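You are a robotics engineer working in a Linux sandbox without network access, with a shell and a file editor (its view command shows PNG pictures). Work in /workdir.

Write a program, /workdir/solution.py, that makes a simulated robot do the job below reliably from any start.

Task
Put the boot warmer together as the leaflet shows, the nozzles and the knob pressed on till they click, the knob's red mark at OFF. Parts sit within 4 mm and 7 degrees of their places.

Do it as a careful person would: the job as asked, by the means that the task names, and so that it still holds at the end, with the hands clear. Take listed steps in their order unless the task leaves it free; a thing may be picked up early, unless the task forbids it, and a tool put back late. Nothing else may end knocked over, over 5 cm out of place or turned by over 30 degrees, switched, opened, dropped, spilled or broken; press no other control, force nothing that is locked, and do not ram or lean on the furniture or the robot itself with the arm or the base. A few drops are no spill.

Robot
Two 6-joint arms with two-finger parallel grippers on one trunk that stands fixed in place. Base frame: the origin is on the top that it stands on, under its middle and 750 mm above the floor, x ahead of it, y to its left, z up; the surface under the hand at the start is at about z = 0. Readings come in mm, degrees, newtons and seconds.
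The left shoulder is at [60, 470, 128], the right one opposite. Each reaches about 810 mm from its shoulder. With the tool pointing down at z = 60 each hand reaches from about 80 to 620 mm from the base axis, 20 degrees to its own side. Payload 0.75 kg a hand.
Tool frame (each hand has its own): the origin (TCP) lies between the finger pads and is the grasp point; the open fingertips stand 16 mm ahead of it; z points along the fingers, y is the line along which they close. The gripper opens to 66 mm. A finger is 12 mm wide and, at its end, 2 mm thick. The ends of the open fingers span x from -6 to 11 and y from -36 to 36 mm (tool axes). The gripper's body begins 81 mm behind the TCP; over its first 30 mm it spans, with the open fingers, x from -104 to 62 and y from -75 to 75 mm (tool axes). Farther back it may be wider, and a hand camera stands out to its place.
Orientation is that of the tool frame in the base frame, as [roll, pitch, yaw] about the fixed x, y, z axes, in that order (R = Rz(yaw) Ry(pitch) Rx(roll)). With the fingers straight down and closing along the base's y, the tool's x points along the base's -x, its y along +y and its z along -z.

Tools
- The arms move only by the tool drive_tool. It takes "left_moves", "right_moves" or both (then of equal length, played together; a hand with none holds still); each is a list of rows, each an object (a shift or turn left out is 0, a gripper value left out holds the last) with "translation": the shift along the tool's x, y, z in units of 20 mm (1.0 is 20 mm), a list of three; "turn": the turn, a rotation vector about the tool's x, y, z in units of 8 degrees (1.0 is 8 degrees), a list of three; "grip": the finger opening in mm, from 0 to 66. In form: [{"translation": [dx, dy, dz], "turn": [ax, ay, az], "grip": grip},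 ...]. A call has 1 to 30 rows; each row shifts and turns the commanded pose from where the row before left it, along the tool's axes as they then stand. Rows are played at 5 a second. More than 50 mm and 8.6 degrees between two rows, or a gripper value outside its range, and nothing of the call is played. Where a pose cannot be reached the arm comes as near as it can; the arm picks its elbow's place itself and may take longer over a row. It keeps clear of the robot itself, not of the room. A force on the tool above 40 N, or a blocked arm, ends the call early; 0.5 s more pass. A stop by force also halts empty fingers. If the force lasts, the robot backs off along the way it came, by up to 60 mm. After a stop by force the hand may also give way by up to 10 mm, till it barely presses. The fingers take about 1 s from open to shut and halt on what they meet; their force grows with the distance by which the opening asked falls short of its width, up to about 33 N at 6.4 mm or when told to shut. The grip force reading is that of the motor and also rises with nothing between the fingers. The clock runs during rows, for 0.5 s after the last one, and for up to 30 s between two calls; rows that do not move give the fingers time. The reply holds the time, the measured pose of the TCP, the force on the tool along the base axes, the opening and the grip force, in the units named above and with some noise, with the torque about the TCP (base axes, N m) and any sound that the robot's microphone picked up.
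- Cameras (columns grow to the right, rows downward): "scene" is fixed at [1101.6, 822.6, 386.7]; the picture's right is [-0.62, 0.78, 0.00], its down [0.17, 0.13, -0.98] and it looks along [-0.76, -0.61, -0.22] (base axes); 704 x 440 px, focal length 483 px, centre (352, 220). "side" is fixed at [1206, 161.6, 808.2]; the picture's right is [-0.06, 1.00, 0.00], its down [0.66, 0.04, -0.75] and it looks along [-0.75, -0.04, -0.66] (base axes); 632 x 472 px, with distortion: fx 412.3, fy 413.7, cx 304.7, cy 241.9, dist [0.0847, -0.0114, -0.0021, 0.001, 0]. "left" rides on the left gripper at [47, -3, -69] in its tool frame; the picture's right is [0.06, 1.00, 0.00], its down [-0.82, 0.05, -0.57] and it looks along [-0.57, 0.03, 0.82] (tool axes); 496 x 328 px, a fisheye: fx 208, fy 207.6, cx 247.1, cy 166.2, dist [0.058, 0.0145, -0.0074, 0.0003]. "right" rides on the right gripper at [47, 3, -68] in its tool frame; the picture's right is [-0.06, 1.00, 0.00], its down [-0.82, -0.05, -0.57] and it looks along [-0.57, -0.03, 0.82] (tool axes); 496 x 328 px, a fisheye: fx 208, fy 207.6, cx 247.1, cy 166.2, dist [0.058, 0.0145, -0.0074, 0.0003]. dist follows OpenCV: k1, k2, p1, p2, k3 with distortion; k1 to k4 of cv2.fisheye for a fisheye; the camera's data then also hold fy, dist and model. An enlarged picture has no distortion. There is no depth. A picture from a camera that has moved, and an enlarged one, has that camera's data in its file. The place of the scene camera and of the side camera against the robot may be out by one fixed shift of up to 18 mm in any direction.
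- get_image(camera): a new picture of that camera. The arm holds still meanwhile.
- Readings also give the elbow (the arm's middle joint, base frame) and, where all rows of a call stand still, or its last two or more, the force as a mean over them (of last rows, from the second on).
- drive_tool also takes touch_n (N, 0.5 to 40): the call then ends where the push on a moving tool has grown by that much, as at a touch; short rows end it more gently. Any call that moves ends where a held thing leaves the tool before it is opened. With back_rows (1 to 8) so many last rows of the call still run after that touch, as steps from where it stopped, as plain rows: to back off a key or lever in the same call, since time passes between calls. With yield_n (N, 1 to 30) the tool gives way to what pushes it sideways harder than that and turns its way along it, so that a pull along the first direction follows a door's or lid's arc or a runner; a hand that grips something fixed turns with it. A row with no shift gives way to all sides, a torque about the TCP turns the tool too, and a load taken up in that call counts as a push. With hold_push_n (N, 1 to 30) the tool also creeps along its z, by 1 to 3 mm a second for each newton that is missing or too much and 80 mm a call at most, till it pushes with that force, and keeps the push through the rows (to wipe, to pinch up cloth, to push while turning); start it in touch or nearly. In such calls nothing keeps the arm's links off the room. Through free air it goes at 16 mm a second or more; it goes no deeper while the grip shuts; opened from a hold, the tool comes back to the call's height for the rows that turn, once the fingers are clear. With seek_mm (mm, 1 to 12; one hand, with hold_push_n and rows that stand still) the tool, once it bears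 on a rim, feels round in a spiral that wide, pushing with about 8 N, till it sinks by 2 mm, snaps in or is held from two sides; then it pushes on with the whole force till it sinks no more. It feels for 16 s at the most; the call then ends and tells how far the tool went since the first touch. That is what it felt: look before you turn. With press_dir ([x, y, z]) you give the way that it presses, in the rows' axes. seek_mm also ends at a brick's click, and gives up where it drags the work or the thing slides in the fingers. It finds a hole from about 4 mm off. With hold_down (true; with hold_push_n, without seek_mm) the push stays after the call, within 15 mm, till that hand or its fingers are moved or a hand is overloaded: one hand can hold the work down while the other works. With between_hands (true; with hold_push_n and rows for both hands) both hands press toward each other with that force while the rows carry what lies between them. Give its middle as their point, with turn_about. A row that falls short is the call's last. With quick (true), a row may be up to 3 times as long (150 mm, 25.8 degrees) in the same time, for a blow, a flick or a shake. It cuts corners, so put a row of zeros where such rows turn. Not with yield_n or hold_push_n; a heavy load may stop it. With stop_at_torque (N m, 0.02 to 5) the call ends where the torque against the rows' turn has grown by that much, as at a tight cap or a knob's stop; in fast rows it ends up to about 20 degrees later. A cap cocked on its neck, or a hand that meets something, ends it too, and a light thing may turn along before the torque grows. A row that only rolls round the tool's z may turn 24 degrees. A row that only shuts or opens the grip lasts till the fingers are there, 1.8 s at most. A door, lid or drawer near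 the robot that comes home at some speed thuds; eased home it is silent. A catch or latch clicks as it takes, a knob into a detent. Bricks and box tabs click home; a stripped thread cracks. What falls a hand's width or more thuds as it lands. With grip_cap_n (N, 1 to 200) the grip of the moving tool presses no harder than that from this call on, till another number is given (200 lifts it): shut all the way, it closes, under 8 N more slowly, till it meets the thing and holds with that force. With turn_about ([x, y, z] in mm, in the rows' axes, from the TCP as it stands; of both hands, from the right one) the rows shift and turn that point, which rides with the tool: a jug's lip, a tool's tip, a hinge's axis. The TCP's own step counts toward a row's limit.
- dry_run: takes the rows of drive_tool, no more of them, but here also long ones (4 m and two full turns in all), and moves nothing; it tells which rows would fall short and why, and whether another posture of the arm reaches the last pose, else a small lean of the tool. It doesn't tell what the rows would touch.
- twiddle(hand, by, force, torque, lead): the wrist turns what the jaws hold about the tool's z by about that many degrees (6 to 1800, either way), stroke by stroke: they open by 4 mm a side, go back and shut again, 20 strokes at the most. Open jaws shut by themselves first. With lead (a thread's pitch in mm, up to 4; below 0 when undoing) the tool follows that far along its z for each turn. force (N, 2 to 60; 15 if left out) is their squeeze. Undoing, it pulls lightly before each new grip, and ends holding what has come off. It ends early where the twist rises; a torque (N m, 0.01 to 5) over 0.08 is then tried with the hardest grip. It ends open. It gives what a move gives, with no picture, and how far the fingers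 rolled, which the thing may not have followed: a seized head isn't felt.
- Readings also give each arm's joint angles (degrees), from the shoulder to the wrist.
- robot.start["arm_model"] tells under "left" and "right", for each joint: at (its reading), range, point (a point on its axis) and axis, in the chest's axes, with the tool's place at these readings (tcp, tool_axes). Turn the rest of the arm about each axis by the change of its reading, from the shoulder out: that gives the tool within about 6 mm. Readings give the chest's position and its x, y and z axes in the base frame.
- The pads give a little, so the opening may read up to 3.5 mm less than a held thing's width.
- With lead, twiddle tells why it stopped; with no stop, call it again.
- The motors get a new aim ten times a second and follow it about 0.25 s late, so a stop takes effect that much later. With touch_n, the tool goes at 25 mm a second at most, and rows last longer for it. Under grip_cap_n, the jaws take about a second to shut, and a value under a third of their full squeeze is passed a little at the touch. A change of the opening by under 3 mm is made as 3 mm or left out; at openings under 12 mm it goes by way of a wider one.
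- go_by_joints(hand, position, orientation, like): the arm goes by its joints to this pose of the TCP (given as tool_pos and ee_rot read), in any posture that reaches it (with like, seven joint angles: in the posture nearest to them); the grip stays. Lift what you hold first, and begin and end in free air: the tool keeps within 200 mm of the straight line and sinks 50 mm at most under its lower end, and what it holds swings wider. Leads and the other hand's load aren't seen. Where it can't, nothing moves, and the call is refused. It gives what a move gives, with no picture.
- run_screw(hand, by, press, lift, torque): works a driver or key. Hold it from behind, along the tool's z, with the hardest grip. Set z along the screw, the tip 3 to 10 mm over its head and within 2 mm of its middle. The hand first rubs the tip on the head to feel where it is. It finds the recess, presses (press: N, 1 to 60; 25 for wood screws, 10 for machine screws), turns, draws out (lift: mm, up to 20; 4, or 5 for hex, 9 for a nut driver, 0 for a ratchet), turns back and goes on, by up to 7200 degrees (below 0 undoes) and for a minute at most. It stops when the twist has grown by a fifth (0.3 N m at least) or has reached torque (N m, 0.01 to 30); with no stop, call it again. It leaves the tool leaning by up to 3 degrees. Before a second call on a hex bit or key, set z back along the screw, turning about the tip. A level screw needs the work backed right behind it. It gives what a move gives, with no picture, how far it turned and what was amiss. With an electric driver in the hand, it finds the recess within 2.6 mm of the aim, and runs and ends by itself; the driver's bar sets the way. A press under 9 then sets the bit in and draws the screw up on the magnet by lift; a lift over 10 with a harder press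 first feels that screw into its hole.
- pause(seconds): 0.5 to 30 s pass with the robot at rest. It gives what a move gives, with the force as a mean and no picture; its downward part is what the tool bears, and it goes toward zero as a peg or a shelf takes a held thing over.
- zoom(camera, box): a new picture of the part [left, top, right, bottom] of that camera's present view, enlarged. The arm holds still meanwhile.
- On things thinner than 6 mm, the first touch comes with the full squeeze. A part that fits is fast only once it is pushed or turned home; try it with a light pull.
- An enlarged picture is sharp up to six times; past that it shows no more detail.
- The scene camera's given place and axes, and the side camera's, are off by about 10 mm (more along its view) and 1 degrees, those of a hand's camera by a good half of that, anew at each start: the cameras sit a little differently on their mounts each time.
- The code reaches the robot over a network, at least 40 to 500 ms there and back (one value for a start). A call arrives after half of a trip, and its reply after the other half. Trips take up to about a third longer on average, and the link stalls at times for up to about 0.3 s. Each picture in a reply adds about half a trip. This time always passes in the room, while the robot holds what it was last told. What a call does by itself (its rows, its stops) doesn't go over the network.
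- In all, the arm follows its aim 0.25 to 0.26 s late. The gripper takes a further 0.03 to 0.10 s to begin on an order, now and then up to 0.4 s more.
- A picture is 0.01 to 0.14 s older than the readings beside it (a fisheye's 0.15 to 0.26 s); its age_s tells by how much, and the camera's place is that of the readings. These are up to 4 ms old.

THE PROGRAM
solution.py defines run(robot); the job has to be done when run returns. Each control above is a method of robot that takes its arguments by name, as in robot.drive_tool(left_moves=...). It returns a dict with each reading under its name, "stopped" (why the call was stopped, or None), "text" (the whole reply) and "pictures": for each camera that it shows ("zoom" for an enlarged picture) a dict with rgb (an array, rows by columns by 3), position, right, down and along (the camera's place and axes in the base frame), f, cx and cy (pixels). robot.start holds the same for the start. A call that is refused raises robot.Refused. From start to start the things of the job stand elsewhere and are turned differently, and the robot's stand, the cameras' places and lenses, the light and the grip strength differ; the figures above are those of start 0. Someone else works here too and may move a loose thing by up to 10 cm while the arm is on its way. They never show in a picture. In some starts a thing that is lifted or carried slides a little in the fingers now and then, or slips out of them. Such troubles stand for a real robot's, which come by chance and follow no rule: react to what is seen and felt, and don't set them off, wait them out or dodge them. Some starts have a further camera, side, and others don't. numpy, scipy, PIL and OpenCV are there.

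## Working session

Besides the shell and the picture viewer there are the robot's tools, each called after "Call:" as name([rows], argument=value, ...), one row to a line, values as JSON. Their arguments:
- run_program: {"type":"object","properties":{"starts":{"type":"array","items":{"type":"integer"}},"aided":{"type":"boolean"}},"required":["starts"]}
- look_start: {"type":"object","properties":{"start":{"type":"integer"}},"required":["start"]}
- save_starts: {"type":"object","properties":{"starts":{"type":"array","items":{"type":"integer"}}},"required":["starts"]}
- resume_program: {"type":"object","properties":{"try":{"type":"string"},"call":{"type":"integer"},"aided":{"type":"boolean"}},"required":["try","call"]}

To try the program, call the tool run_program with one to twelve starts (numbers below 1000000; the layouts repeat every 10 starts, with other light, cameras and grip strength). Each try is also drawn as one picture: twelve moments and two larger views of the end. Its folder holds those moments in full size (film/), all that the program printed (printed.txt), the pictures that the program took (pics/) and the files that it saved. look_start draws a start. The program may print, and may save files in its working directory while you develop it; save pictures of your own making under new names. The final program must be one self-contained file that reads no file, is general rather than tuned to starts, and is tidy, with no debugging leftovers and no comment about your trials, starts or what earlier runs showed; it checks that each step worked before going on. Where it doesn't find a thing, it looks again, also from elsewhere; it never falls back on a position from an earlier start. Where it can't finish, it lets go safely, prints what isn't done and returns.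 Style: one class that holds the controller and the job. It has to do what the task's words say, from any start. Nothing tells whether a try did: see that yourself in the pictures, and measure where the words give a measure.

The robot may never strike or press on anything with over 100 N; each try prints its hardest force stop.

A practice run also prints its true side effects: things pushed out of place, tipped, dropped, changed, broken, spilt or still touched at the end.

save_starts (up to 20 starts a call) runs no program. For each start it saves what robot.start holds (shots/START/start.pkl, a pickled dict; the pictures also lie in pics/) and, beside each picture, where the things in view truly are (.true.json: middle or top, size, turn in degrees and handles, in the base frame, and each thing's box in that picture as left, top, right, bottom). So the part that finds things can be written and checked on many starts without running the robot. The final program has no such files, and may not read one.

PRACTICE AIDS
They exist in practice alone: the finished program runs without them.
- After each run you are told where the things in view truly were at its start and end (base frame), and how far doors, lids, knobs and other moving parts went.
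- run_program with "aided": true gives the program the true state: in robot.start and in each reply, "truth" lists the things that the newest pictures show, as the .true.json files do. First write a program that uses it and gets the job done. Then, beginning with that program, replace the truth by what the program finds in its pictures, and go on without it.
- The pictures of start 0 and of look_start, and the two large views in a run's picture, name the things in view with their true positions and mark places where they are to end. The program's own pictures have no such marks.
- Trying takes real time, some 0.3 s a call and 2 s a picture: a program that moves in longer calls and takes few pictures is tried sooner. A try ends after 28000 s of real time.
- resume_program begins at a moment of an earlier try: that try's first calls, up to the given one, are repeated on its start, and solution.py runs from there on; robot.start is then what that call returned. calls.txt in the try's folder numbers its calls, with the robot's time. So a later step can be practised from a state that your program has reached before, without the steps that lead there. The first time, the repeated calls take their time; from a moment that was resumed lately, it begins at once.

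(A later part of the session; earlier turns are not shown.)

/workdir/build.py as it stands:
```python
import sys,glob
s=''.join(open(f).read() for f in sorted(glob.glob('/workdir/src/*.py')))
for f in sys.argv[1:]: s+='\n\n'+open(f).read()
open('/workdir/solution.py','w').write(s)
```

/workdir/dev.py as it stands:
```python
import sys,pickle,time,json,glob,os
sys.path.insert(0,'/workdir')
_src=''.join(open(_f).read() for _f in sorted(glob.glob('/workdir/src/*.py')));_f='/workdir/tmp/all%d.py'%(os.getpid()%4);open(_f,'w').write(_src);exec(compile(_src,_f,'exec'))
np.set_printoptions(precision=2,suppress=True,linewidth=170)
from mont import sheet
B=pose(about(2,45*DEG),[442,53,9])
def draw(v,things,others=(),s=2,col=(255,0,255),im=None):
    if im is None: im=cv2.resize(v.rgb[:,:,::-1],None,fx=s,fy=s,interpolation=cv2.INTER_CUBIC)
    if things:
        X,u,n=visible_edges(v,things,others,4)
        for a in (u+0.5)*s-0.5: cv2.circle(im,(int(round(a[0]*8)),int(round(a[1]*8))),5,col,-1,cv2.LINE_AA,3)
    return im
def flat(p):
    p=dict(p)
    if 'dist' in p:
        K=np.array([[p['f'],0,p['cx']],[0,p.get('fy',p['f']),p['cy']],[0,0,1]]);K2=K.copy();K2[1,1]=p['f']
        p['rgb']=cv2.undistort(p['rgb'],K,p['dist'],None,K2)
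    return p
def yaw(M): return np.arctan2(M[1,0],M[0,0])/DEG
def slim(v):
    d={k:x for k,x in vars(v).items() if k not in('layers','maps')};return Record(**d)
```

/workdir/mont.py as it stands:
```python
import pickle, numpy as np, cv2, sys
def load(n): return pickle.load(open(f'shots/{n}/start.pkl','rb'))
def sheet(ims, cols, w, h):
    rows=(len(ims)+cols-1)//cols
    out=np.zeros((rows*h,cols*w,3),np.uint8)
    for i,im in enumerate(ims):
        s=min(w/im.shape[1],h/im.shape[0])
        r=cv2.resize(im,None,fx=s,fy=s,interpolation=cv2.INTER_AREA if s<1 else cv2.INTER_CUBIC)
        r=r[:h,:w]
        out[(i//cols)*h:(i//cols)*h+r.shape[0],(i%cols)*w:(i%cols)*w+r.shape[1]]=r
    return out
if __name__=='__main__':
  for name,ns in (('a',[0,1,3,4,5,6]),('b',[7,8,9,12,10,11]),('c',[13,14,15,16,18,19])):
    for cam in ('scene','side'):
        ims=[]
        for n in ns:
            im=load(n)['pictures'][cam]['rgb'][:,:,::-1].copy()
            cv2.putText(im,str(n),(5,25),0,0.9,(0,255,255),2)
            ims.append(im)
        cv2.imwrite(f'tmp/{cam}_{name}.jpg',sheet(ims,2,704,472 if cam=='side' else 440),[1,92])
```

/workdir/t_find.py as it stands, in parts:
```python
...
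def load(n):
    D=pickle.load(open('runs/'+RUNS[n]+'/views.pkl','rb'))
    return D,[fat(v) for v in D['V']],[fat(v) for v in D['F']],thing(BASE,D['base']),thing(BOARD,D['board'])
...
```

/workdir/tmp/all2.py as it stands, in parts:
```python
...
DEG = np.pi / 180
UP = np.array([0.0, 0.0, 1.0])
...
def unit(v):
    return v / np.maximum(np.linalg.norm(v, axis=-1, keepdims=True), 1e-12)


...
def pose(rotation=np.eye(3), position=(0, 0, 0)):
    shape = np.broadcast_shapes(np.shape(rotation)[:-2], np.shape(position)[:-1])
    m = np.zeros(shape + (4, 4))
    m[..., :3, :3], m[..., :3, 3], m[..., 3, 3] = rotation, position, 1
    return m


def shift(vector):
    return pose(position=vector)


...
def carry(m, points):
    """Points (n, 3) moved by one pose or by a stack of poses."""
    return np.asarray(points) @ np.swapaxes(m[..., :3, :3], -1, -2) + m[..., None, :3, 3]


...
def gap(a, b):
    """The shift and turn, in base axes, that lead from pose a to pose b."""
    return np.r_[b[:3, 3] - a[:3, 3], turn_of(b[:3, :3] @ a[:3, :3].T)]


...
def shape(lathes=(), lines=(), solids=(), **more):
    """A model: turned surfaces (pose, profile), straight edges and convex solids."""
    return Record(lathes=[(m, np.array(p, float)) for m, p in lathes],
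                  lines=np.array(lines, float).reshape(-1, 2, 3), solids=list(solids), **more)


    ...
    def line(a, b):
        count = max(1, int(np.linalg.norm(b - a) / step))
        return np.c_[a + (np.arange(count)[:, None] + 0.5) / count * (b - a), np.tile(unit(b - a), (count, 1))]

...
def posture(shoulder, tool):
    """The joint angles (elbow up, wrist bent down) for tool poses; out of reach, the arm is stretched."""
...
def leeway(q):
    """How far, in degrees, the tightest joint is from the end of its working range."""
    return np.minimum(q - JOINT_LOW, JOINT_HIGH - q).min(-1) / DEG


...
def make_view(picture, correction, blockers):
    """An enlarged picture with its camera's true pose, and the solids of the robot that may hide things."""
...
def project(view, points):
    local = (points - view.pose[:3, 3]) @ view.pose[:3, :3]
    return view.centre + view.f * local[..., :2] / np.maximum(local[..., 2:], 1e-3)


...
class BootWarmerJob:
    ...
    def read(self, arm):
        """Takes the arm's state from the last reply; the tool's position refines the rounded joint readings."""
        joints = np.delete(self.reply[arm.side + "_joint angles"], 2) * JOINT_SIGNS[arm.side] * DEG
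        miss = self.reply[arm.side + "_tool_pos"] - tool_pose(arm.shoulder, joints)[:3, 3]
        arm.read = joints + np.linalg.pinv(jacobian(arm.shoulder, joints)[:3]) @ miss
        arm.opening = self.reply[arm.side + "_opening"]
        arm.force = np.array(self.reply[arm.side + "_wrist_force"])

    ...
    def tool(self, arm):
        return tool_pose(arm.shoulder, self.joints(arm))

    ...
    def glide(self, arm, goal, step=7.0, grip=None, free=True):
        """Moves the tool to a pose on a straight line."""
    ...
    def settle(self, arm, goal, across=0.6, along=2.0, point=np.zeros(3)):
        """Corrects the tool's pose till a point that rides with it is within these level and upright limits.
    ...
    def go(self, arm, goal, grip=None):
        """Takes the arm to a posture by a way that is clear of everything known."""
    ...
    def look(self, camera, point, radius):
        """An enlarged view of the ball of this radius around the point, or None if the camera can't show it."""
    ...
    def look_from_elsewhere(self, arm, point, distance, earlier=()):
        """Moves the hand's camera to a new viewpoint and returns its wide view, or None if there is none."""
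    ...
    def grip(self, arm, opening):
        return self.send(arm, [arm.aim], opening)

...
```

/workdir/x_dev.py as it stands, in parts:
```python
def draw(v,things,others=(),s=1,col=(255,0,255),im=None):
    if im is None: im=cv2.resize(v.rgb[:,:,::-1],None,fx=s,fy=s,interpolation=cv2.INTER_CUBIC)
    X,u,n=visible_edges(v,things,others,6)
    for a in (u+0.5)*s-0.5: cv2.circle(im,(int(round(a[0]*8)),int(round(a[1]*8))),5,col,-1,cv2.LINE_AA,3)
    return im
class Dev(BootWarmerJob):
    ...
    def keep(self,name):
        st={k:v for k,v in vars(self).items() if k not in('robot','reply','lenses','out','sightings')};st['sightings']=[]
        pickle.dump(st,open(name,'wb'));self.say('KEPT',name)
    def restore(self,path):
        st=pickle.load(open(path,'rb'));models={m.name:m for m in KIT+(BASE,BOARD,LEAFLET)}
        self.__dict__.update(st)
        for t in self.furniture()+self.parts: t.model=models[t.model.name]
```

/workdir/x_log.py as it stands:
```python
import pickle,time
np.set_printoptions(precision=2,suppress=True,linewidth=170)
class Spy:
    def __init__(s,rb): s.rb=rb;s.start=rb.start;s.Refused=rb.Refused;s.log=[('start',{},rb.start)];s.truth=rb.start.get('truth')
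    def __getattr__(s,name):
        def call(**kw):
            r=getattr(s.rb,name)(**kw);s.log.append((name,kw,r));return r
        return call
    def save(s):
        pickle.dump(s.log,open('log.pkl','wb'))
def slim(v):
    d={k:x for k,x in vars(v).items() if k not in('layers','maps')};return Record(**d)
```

View /workdir/tmp/a.jpg

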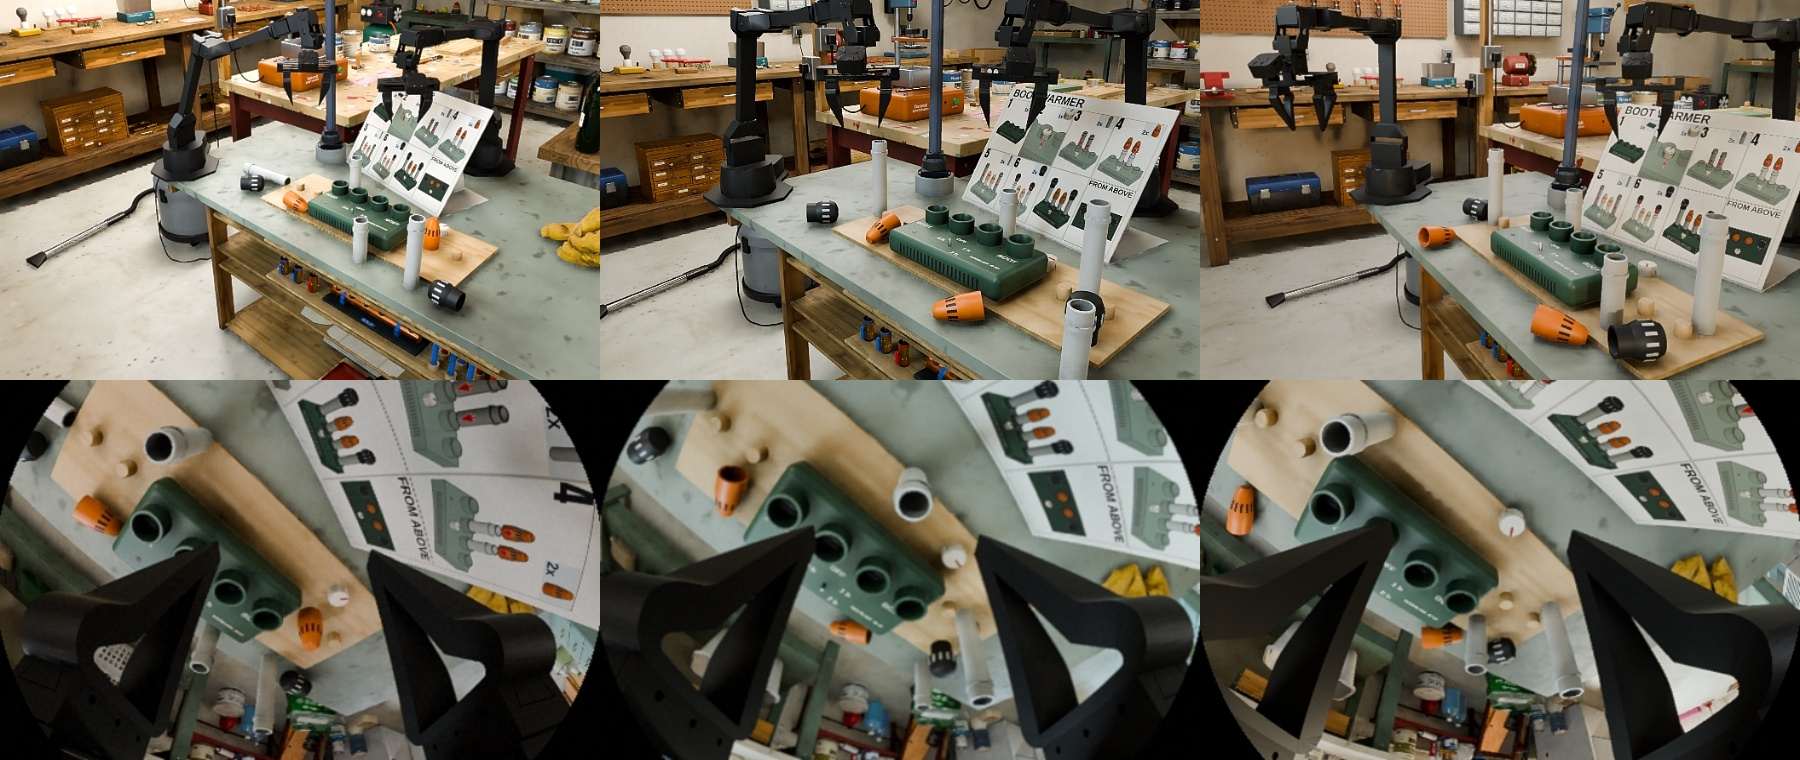

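```bash
cd /workdir && cat > x5.py <<'E'
def run(robot):
    import traceback
    rb=Spy(robot);j=Dev(rb);j.out=open('dev.txt','w')
    try:
        j.restore('/workdir/runs/017_start12/s0.pkl')
        arm=j.arms[0];L=j.leaflet
        up=unit(np.array([0,151,262.5]));z=-up;x=np.array([1.,0,0]);
        best=None
        for sx in(1,-1):
            R=np.c_[sx*x,np.cross(z,sx*x),z];hold=pose(R,np.array([0,56.5,265])-22*up)
            q=posture(arm.shoulder,L.pose@hold);print(sx,q/DEG,leeway(q))
            if best is None or leeway(q)>best[0]: best=leeway(q),hold
        goal=L.pose@best[1]
        j.go(arm,posture(arm.shoulder,goal@shift(-70*UP)),50)
        v=j.look('left',goal[:3,3],120);cv2.imwrite('a.jpg',draw(v,[L]))
        j.glide(arm,goal);j.settle(arm,goal,1.5,2)
        print('before',arm.force,gap(goal,j.tool(arm))[:3])
        j.grip(arm,0);print('grip',arm.opening,j.reply['left_grasp_force'],arm.force,gap(goal,j.tool(arm))[:3])
        t0=j.tool(arm)
        for h in(3,6,10,15):
            j.glide(arm,shift(h*UP)@t0,3,free=False);print(h,arm.force,gap(t0,j.tool(arm)),arm.opening)
            if np.linalg.norm(arm.force)>12: break
        for c in('scene','side'):
            v=j.look(c,L.pose[:3,3]+100*UP,300);cv2.imwrite(c+'.jpg',draw(v,[L]))
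        j.glide(arm,t0,3,free=False);print(arm.force,gap(t0,j.tool(arm)))
        j.grip(arm,50);j.glide(arm,goal@shift(-70*UP))
    except Exception: print(traceback.format_exc()[-900:])
E
python3 build.py x_log.py x_dev.py x5.py
```

```text
(no output)
```

Call:
resume_program(try="017_start12", call=61, aided=true)

```text
start 12: the program crashed; ended at 159 s after 0 calls; force stops 0; side effects: none; picture: runs/018_start12/film.png
truly, at the start (base frame, mm): long air tube middle [315.0, -159.0, 92.0], turned -117.0 degrees; short air tube middle [347.0, -104.0, 62.0], turned 11.0 degrees; short air tube middle [546.0, 204.0, 62.0], turned 45.0 degrees; long air tube middle [593.0, 32.0, 83.0], turned -73.0 degrees; boot nozzle middle [293.0, -257.0, 25.0], turned -90.0 degrees; mitten nozzle middle [413.0, -138.0, 20.0], turned 7.0 degrees; mitten nozzle middle [601.0, 148.0, 46.0], turned 45.0 degrees; boot nozzle middle [655.0, 202.0, 43.0], turned 45.0 degrees; timer knob middle [360.0, 214.0, 10.0], turned -73.0 degrees; boot warmer leaflet middle [222.0, 285.0, 133.0], turned 48.0 degrees; boot warmer base middle [442.0, 53.0, 46.0], turned 45.0 degrees; warmer parts board middle [421.0, 74.0, 15.0], turned 45.0 degrees
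truly, at the end (base frame, mm): long air tube middle [315.0, -159.0, 92.0], turned -117.0 degrees; short air tube middle [347.0, -104.0, 62.0], turned 11.0 degrees; short air tube middle [546.0, 204.0, 62.0], turned 45.0 degrees; long air tube middle [593.0, 32.0, 83.0], turned -73.0 degrees; boot nozzle middle [293.0, -257.0, 25.0], turned -90.0 degrees; mitten nozzle middle [413.0, -138.0, 20.0], turned 7.0 degrees; mitten nozzle middle [601.0, 148.0, 46.0], turned 45.0 degrees; boot nozzle middle [655.0, 202.0, 43.0], turned 45.0 degrees; timer knob middle [360.0, 214.0, 10.0], turned -73.0 degrees; boot warmer leaflet middle [222.0, 285.0, 133.0], turned 48.0 degrees; yellow t-shirt middle [555.0, 599.0, 34.0], its own corners (two of the hem, then the upper outer ends) [[581.0, 663.0, 1.0], [578.0, 593.0, 1.0], [470.0, 528.0, 1.0], [510.0, 619.0, 1.0]], the middle of its top edge [529.0, 601.0, 64.0], 17% lying open
Traceback (most recent call last):
  File "solution.py", line 1557, in run
    rb=Spy(robot);j=Dev(rb);j.out=open('dev.txt','w')
                    ~~~^^^^
  File "solution.py", line 903, in __init__
    self.arms = [self.new_arm(side) for side in ("left", "right")]
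                 ~~~~~~~~~~~~^^^^^^
  File "solution.py", line 916, in new_arm
    arm.mount = inverse(tool_pose(arm.shoulder, arm.read)) @ camera_pose(self.lenses[side])
                                                                         ~~~~~~~~~~~^^^^^^
KeyError: 'left'
```

```bash
cd /workdir && python3 - <<'E'
s=open('x_dev.py').read()
s=s.replace("""    def restore(self,path):
        st=pickle.load(open(path,'rb'));models""","""    @classmethod
    def resumed(cls,rb,path,n=None):
        j=cls.__new__(cls);j.robot=rb;j.reply=rb.start;j.out=open('dev.txt','w');j.restore(path)
        if n is not None: j.lenses=pickle.load(open('/workdir/shots/%d/start.pkl'%n,'rb'))['pictures']
        return j
    def restore(self,path):
        st=pickle.load(open(path,'rb'));models""").replace("('robot','reply','lenses','out','sightings')","('robot','reply','out','sightings')")
open('x_dev.py','w').write(s)
s=open('x5.py').read()
s=s.replace("j=Dev(rb);j.out=open('dev.txt','w')","j=Dev.resumed(rb,'/workdir/runs/017_start12/s0.pkl',12)").replace("        j.restore('/workdir/runs/017_start12/s0.pkl')\n","")
open('x5.py','w').write(s)
E
python3 build.py x_log.py x_dev.py x5.py
```

```text
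(no output)
```

Call:
resume_program(try="017_start12", call=61, aided=true)

```text
start 12: the program ran to its end; ended at 195 s after 18 calls; force stops 0; side effects: none; picture: runs/019_start12/film.png
truly, at the start (base frame, mm): long air tube middle [315.0, -159.0, 92.0], turned -117.0 degrees; short air tube middle [347.0, -104.0, 62.0], turned 11.0 degrees; short air tube middle [546.0, 204.0, 62.0], turned 45.0 degrees; long air tube middle [593.0, 32.0, 83.0], turned -73.0 degrees; boot nozzle middle [293.0, -257.0, 25.0], turned -90.0 degrees; mitten nozzle middle [413.0, -138.0, 20.0], turned 7.0 degrees; mitten nozzle middle [601.0, 148.0, 46.0], turned 45.0 degrees; boot nozzle middle [655.0, 202.0, 43.0], turned 45.0 degrees; timer knob middle [360.0, 214.0, 10.0], turned -73.0 degrees; boot warmer leaflet middle [222.0, 285.0, 133.0], turned 48.0 degrees; boot warmer base middle [442.0, 53.0, 46.0], turned 45.0 degrees; warmer parts board middle [421.0, 74.0, 15.0], turned 45.0 degrees
truly, at the end (base frame, mm): long air tube middle [315.0, -159.0, 92.0], turned -117.0 degrees; short air tube middle [347.0, -104.0, 62.0], turned 11.0 degrees; short air tube middle [546.0, 204.0, 62.0], turned 45.0 degrees; long air tube middle [593.0, 32.0, 83.0], turned -73.0 degrees; boot nozzle middle [293.0, -257.0, 25.0], turned -90.0 degrees; mitten nozzle middle [413.0, -138.0, 20.0], turned 7.0 degrees; mitten nozzle middle [601.0, 148.0, 46.0], turned 45.0 degrees; boot nozzle middle [655.0, 202.0, 43.0], turned 45.0 degrees; timer knob middle [360.0, 214.0, 10.0], turned -73.0 degrees; boot warmer leaflet middle [221.0, 287.0, 133.0], turned 48.0 degrees
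1 [-60.63 -50.69 130.16   9.7   72.19  70.59] 34.84084961109096
-1 [ -60.63  -50.69  130.16    9.7    72.19 -109.41] 34.84084961109096
before [ 0.4 -2.4  2.4] [ 0.02  1.   -0.4 ]
grip 2.6 26.4 [-1.5  0.   3.9] [ 0.04  1.02 -0.6 ]
3 [-1.7  1.5  0.3] [-0.88  1.46  0.03  0.01  0.01  0.  ] 2.6
6 [-0.8  1.2 -2. ] [-0.24  2.53  1.91  0.01  0.01  0.  ] 2.6
10 [ 0.6 -0.1 -3.4] [-0.22  1.6   6.62  0.01  0.01  0.  ] 2.6
15 [ 0.6 -1.1 -3.9] [-0.63  1.66  9.49  0.02  0.01  0.  ] 2.6
[ 0.2 -1.7  3.4] [ 1.12  1.42 -0.44 -0.   -0.01  0.  ]
```

```bash
cd /workdir && python3 -c "
import cv2,numpy as np
ims=[cv2.imread('runs/019_start12/'+n+'.jpg') for n in('a','scene','side')]
cv2.imwrite('tmp/a.jpg',np.hstack([cv2.resize(i,(int(i.shape[1]*520/i.shape[0]),520)) for i in ims]))"
```

```text
(no output)
```

View /workdir/tmp/a.jpg

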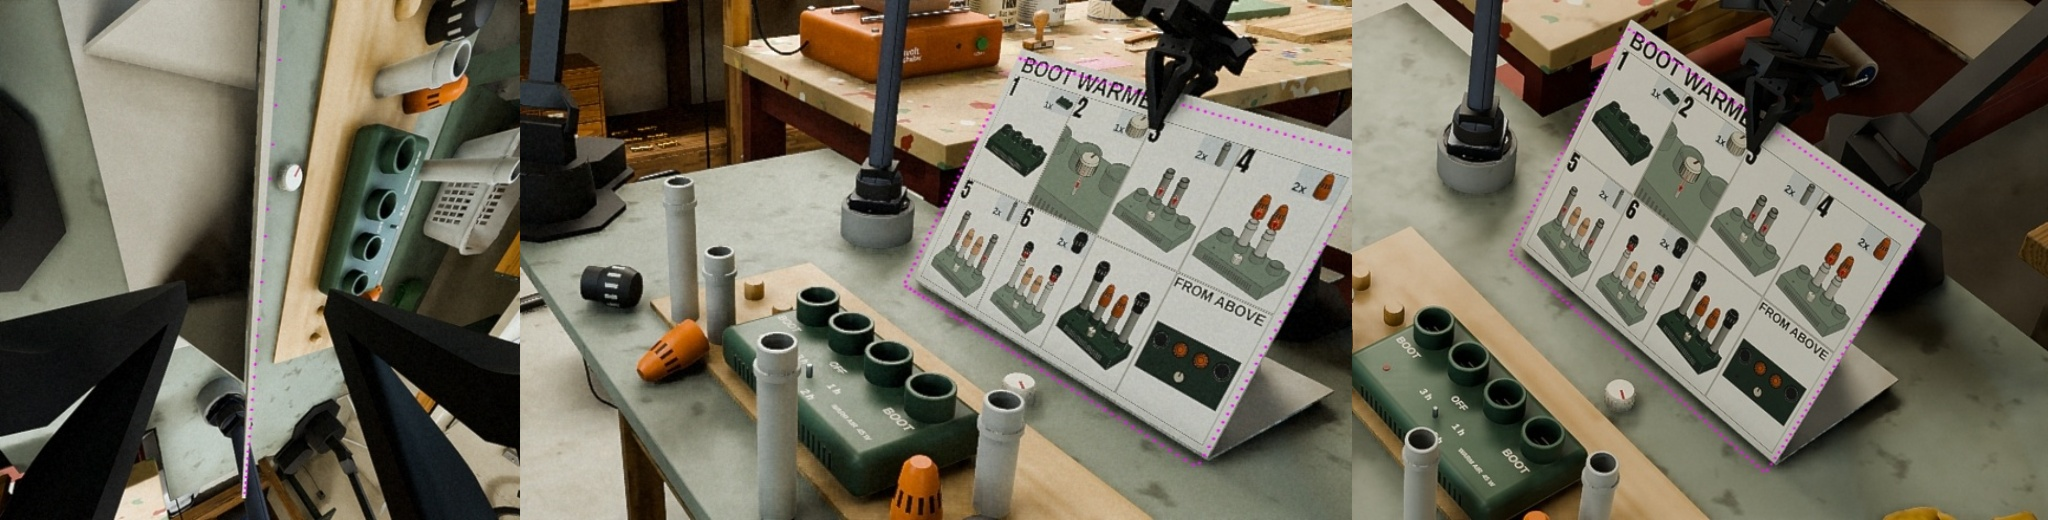

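```bash
cd /workdir && cat > t_top.py <<'E'
from dev import *
ims=[]
for n,c in((3,'side'),(5,'side'),(12,'scene')):
    s=pickle.load(open(f'shots/{n}/start.pkl','rb'));p=flat(s['pictures'][c]);v=make_view(p,np.eye(4),[])
    xs,ys=np.meshgrid(np.arange(-800,800,2.5),np.arange(750,-300,-2.5))
    P=carry(B,np.c_[xs.ravel(),ys.ravel(),np.full(xs.size,-9)]);u=project(v,P).astype(np.float32).reshape(xs.shape+(2,))
    im=cv2.remap(p['rgb'][:,:,::-1],u,None,cv2.INTER_LINEAR)
    for g in range(-800,800,100): cv2.line(im,(int((g+800)/2.5),0),(int((g+800)/2.5),420),(0,255,255) if g==0 else (255,255,0),1) if g%200==0 else None
    for g in range(-200,750,200): cv2.line(im,(0,int((750-g)/2.5)),(640,int((750-g)/2.5)),(0,255,255) if g==0 else (255,255,0),1)
    ims.append(im)
cv2.imwrite('tmp/a.jpg',np.hstack(ims))
E
python3 t_top.py
```

```text
(no output)
```

View /workdir/tmp/a.jpg

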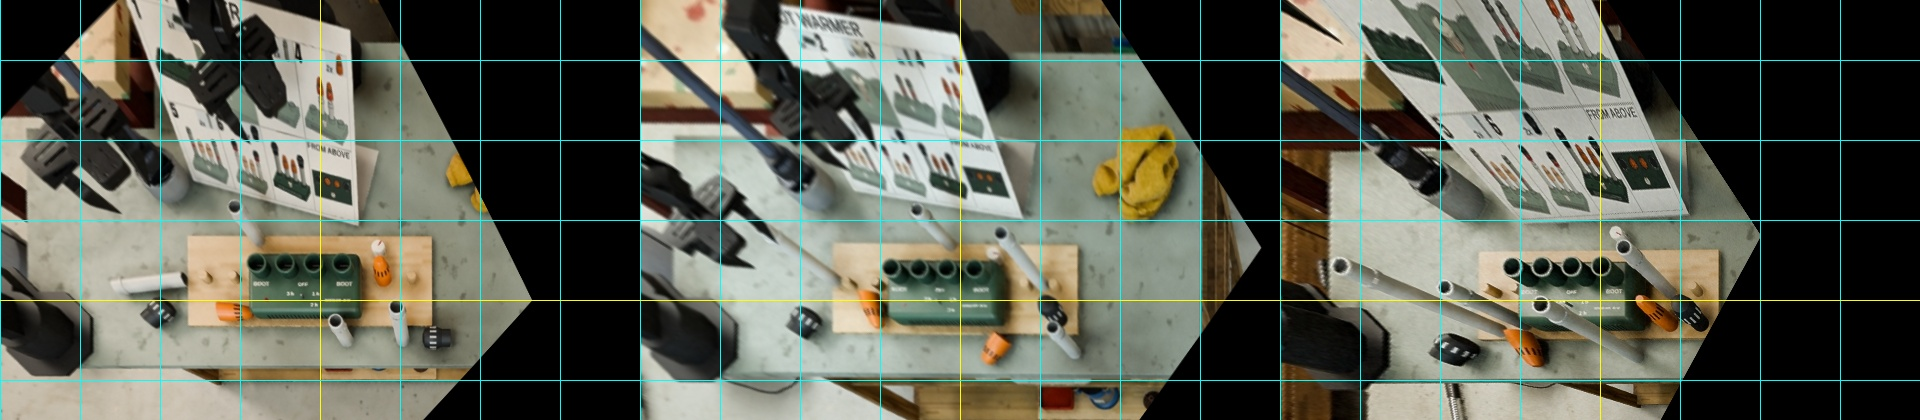

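```bash
cd /workdir && cat > x5.py <<'E'
def run(robot):
    import traceback
    rb=Spy(robot);j=Dev.resumed(rb,'/workdir/runs/017_start12/s0.pkl',12)
    try:
        arm=j.arms[0];Bp=j.base.pose;vs=[]
        for k,p in enumerate(carry(Bp,[(-250,480,0),(-200,520,0),(300,480,0)])):
            v=j.look_from_elsewhere(arm,p,400,vs)
            if v is None: print('none');continue
            vs.append(v)
            xs,ys=np.meshgrid(np.arange(-700,800,2.5),np.arange(850,0,-2.5))
            P=carry(Bp,np.c_[xs.ravel(),ys.ravel(),np.full(xs.size,-9)]);u=project(v,P).astype(np.float32).reshape(xs.shape+(2,))
            im=cv2.remap(v.rgb[:,:,::-1],u,None,cv2.INTER_LINEAR)
            for g in range(-600,800,200): cv2.line(im,(int((g+700)/2.5),0),(int((g+700)/2.5),420),(0,255,255) if g==0 else (255,255,0),1)
            for g in range(200,850,200): cv2.line(im,(0,int((850-g)/2.5)),(640,int((850-g)/2.5)),(255,255,0),1)
            cv2.imwrite('t%d.jpg'%k,im)
    except Exception: print(traceback.format_exc()[-900:])
E
python3 build.py x_log.py x_dev.py x5.py
```

```text
(no output)
```

Call:
resume_program(try="017_start12", call=61, aided=true)

```text
start 12: the program ran to its end; ended at 184 s after 8 calls; force stops 0; side effects: none; picture: runs/020_start12/film.png
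truly, at the start (base frame, mm): long air tube middle [315.0, -159.0, 92.0], turned -117.0 degrees; short air tube middle [347.0, -104.0, 62.0], turned 11.0 degrees; short air tube middle [546.0, 204.0, 62.0], turned 45.0 degrees; long air tube middle [593.0, 32.0, 83.0], turned -73.0 degrees; boot nozzle middle [293.0, -257.0, 25.0], turned -90.0 degrees; mitten nozzle middle [413.0, -138.0, 20.0], turned 7.0 degrees; mitten nozzle middle [601.0, 148.0, 46.0], turned 45.0 degrees; boot nozzle middle [655.0, 202.0, 43.0], turned 45.0 degrees; timer knob middle [360.0, 214.0, 10.0], turned -73.0 degrees; boot warmer leaflet middle [222.0, 285.0, 133.0], turned 48.0 degrees; boot warmer base middle [442.0, 53.0, 46.0], turned 45.0 degrees; warmer parts board middle [421.0, 74.0, 15.0], turned 45.0 degrees
truly, at the end (base frame, mm): long air tube middle [315.0, -159.0, 92.0], turned -117.0 degrees; short air tube middle [347.0, -104.0, 62.0], turned 11.0 degrees; short air tube middle [546.0, 204.0, 62.0], turned 45.0 degrees; long air tube middle [593.0, 32.0, 83.0], turned -73.0 degrees; boot nozzle middle [293.0, -257.0, 25.0], turned -90.0 degrees; mitten nozzle middle [413.0, -138.0, 20.0], turned 7.0 degrees; mitten nozzle middle [601.0, 148.0, 46.0], turned 45.0 degrees; boot nozzle middle [655.0, 202.0, 43.0], turned 45.0 degrees; timer knob middle [360.0, 214.0, 10.0], turned -73.0 degrees; boot warmer leaflet middle [222.0, 285.0, 133.0], turned 48.0 degrees; empty cider bottle middle [85.0, 792.0, 200.0], turned -45.0 degrees; yellow t-shirt middle [555.0, 599.0, 34.0], its own corners (two of the hem, then the upper outer ends) [[581.0, 663.0, 1.0], [578.0, 593.0, 1.0], [470.0, 528.0, 1.0], [510.0, 619.0, 1.0]], the middle of its top edge [529.0, 601.0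, 64.0], 17% lying open
```

```bash
cd /workdir && python3 -c "
import cv2,numpy as np,glob
cv2.imwrite('tmp/a.jpg',np.hstack([cv2.imread(f) for f in sorted(glob.glob('runs/020_start12/t?.jpg'))]))"
```

```text
(no output)
```

View /workdir/tmp/a.jpg

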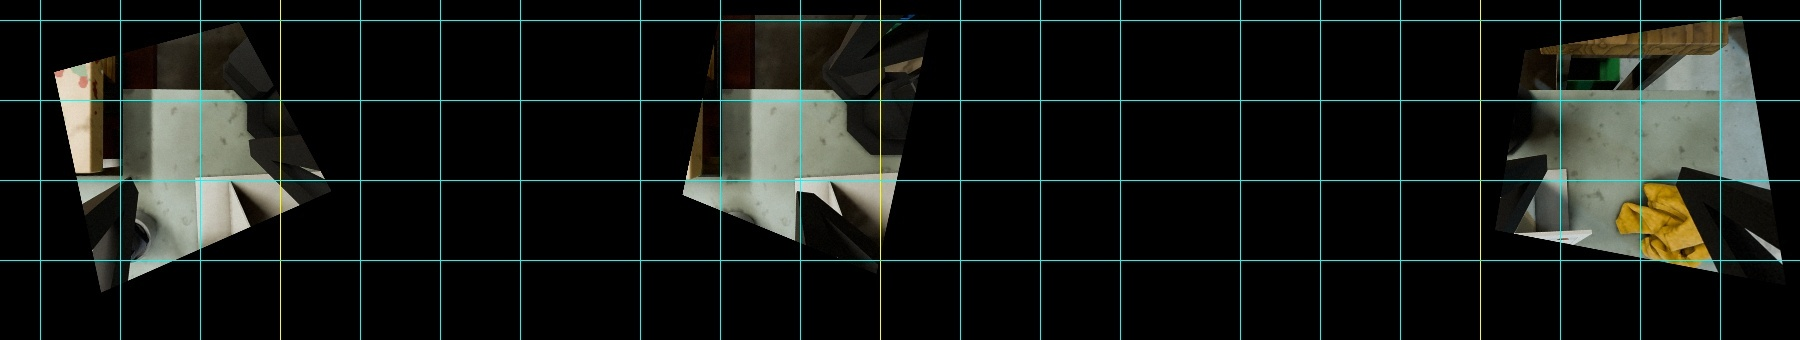

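```bash
cd /workdir
cat > ov.py <<'E'
import sys,cv2,numpy as np,glob
d=glob.glob('/workdir/runs/'+sys.argv[1]+'*')[0];H=int(sys.argv[2]);ims=[]
for n in sys.argv[3:]:
    i=cv2.imread(d+'/n%03d.jpg'%int(n));ims.append(cv2.resize(i,(int(i.shape[1]*H/i.shape[0]),H),interpolation=cv2.INTER_AREA))
rows=[[]]
for i in ims:
    if sum(x.shape[1] for x in rows[-1])+i.shape[1]>1800: rows.append([])
    rows[-1].append(i)
rows=[np.hstack(r) for r in rows];W=max(r.shape[1] for r in rows)
cv2.imwrite('/workdir/tmp/a.jpg',np.vstack([np.pad(r,((0,0),(0,W-r.shape[1]),(0,0))) for r in rows]))
E
python3 ov.py 017 440 71 72 73 131 132 133
```

```text
(no output)
```

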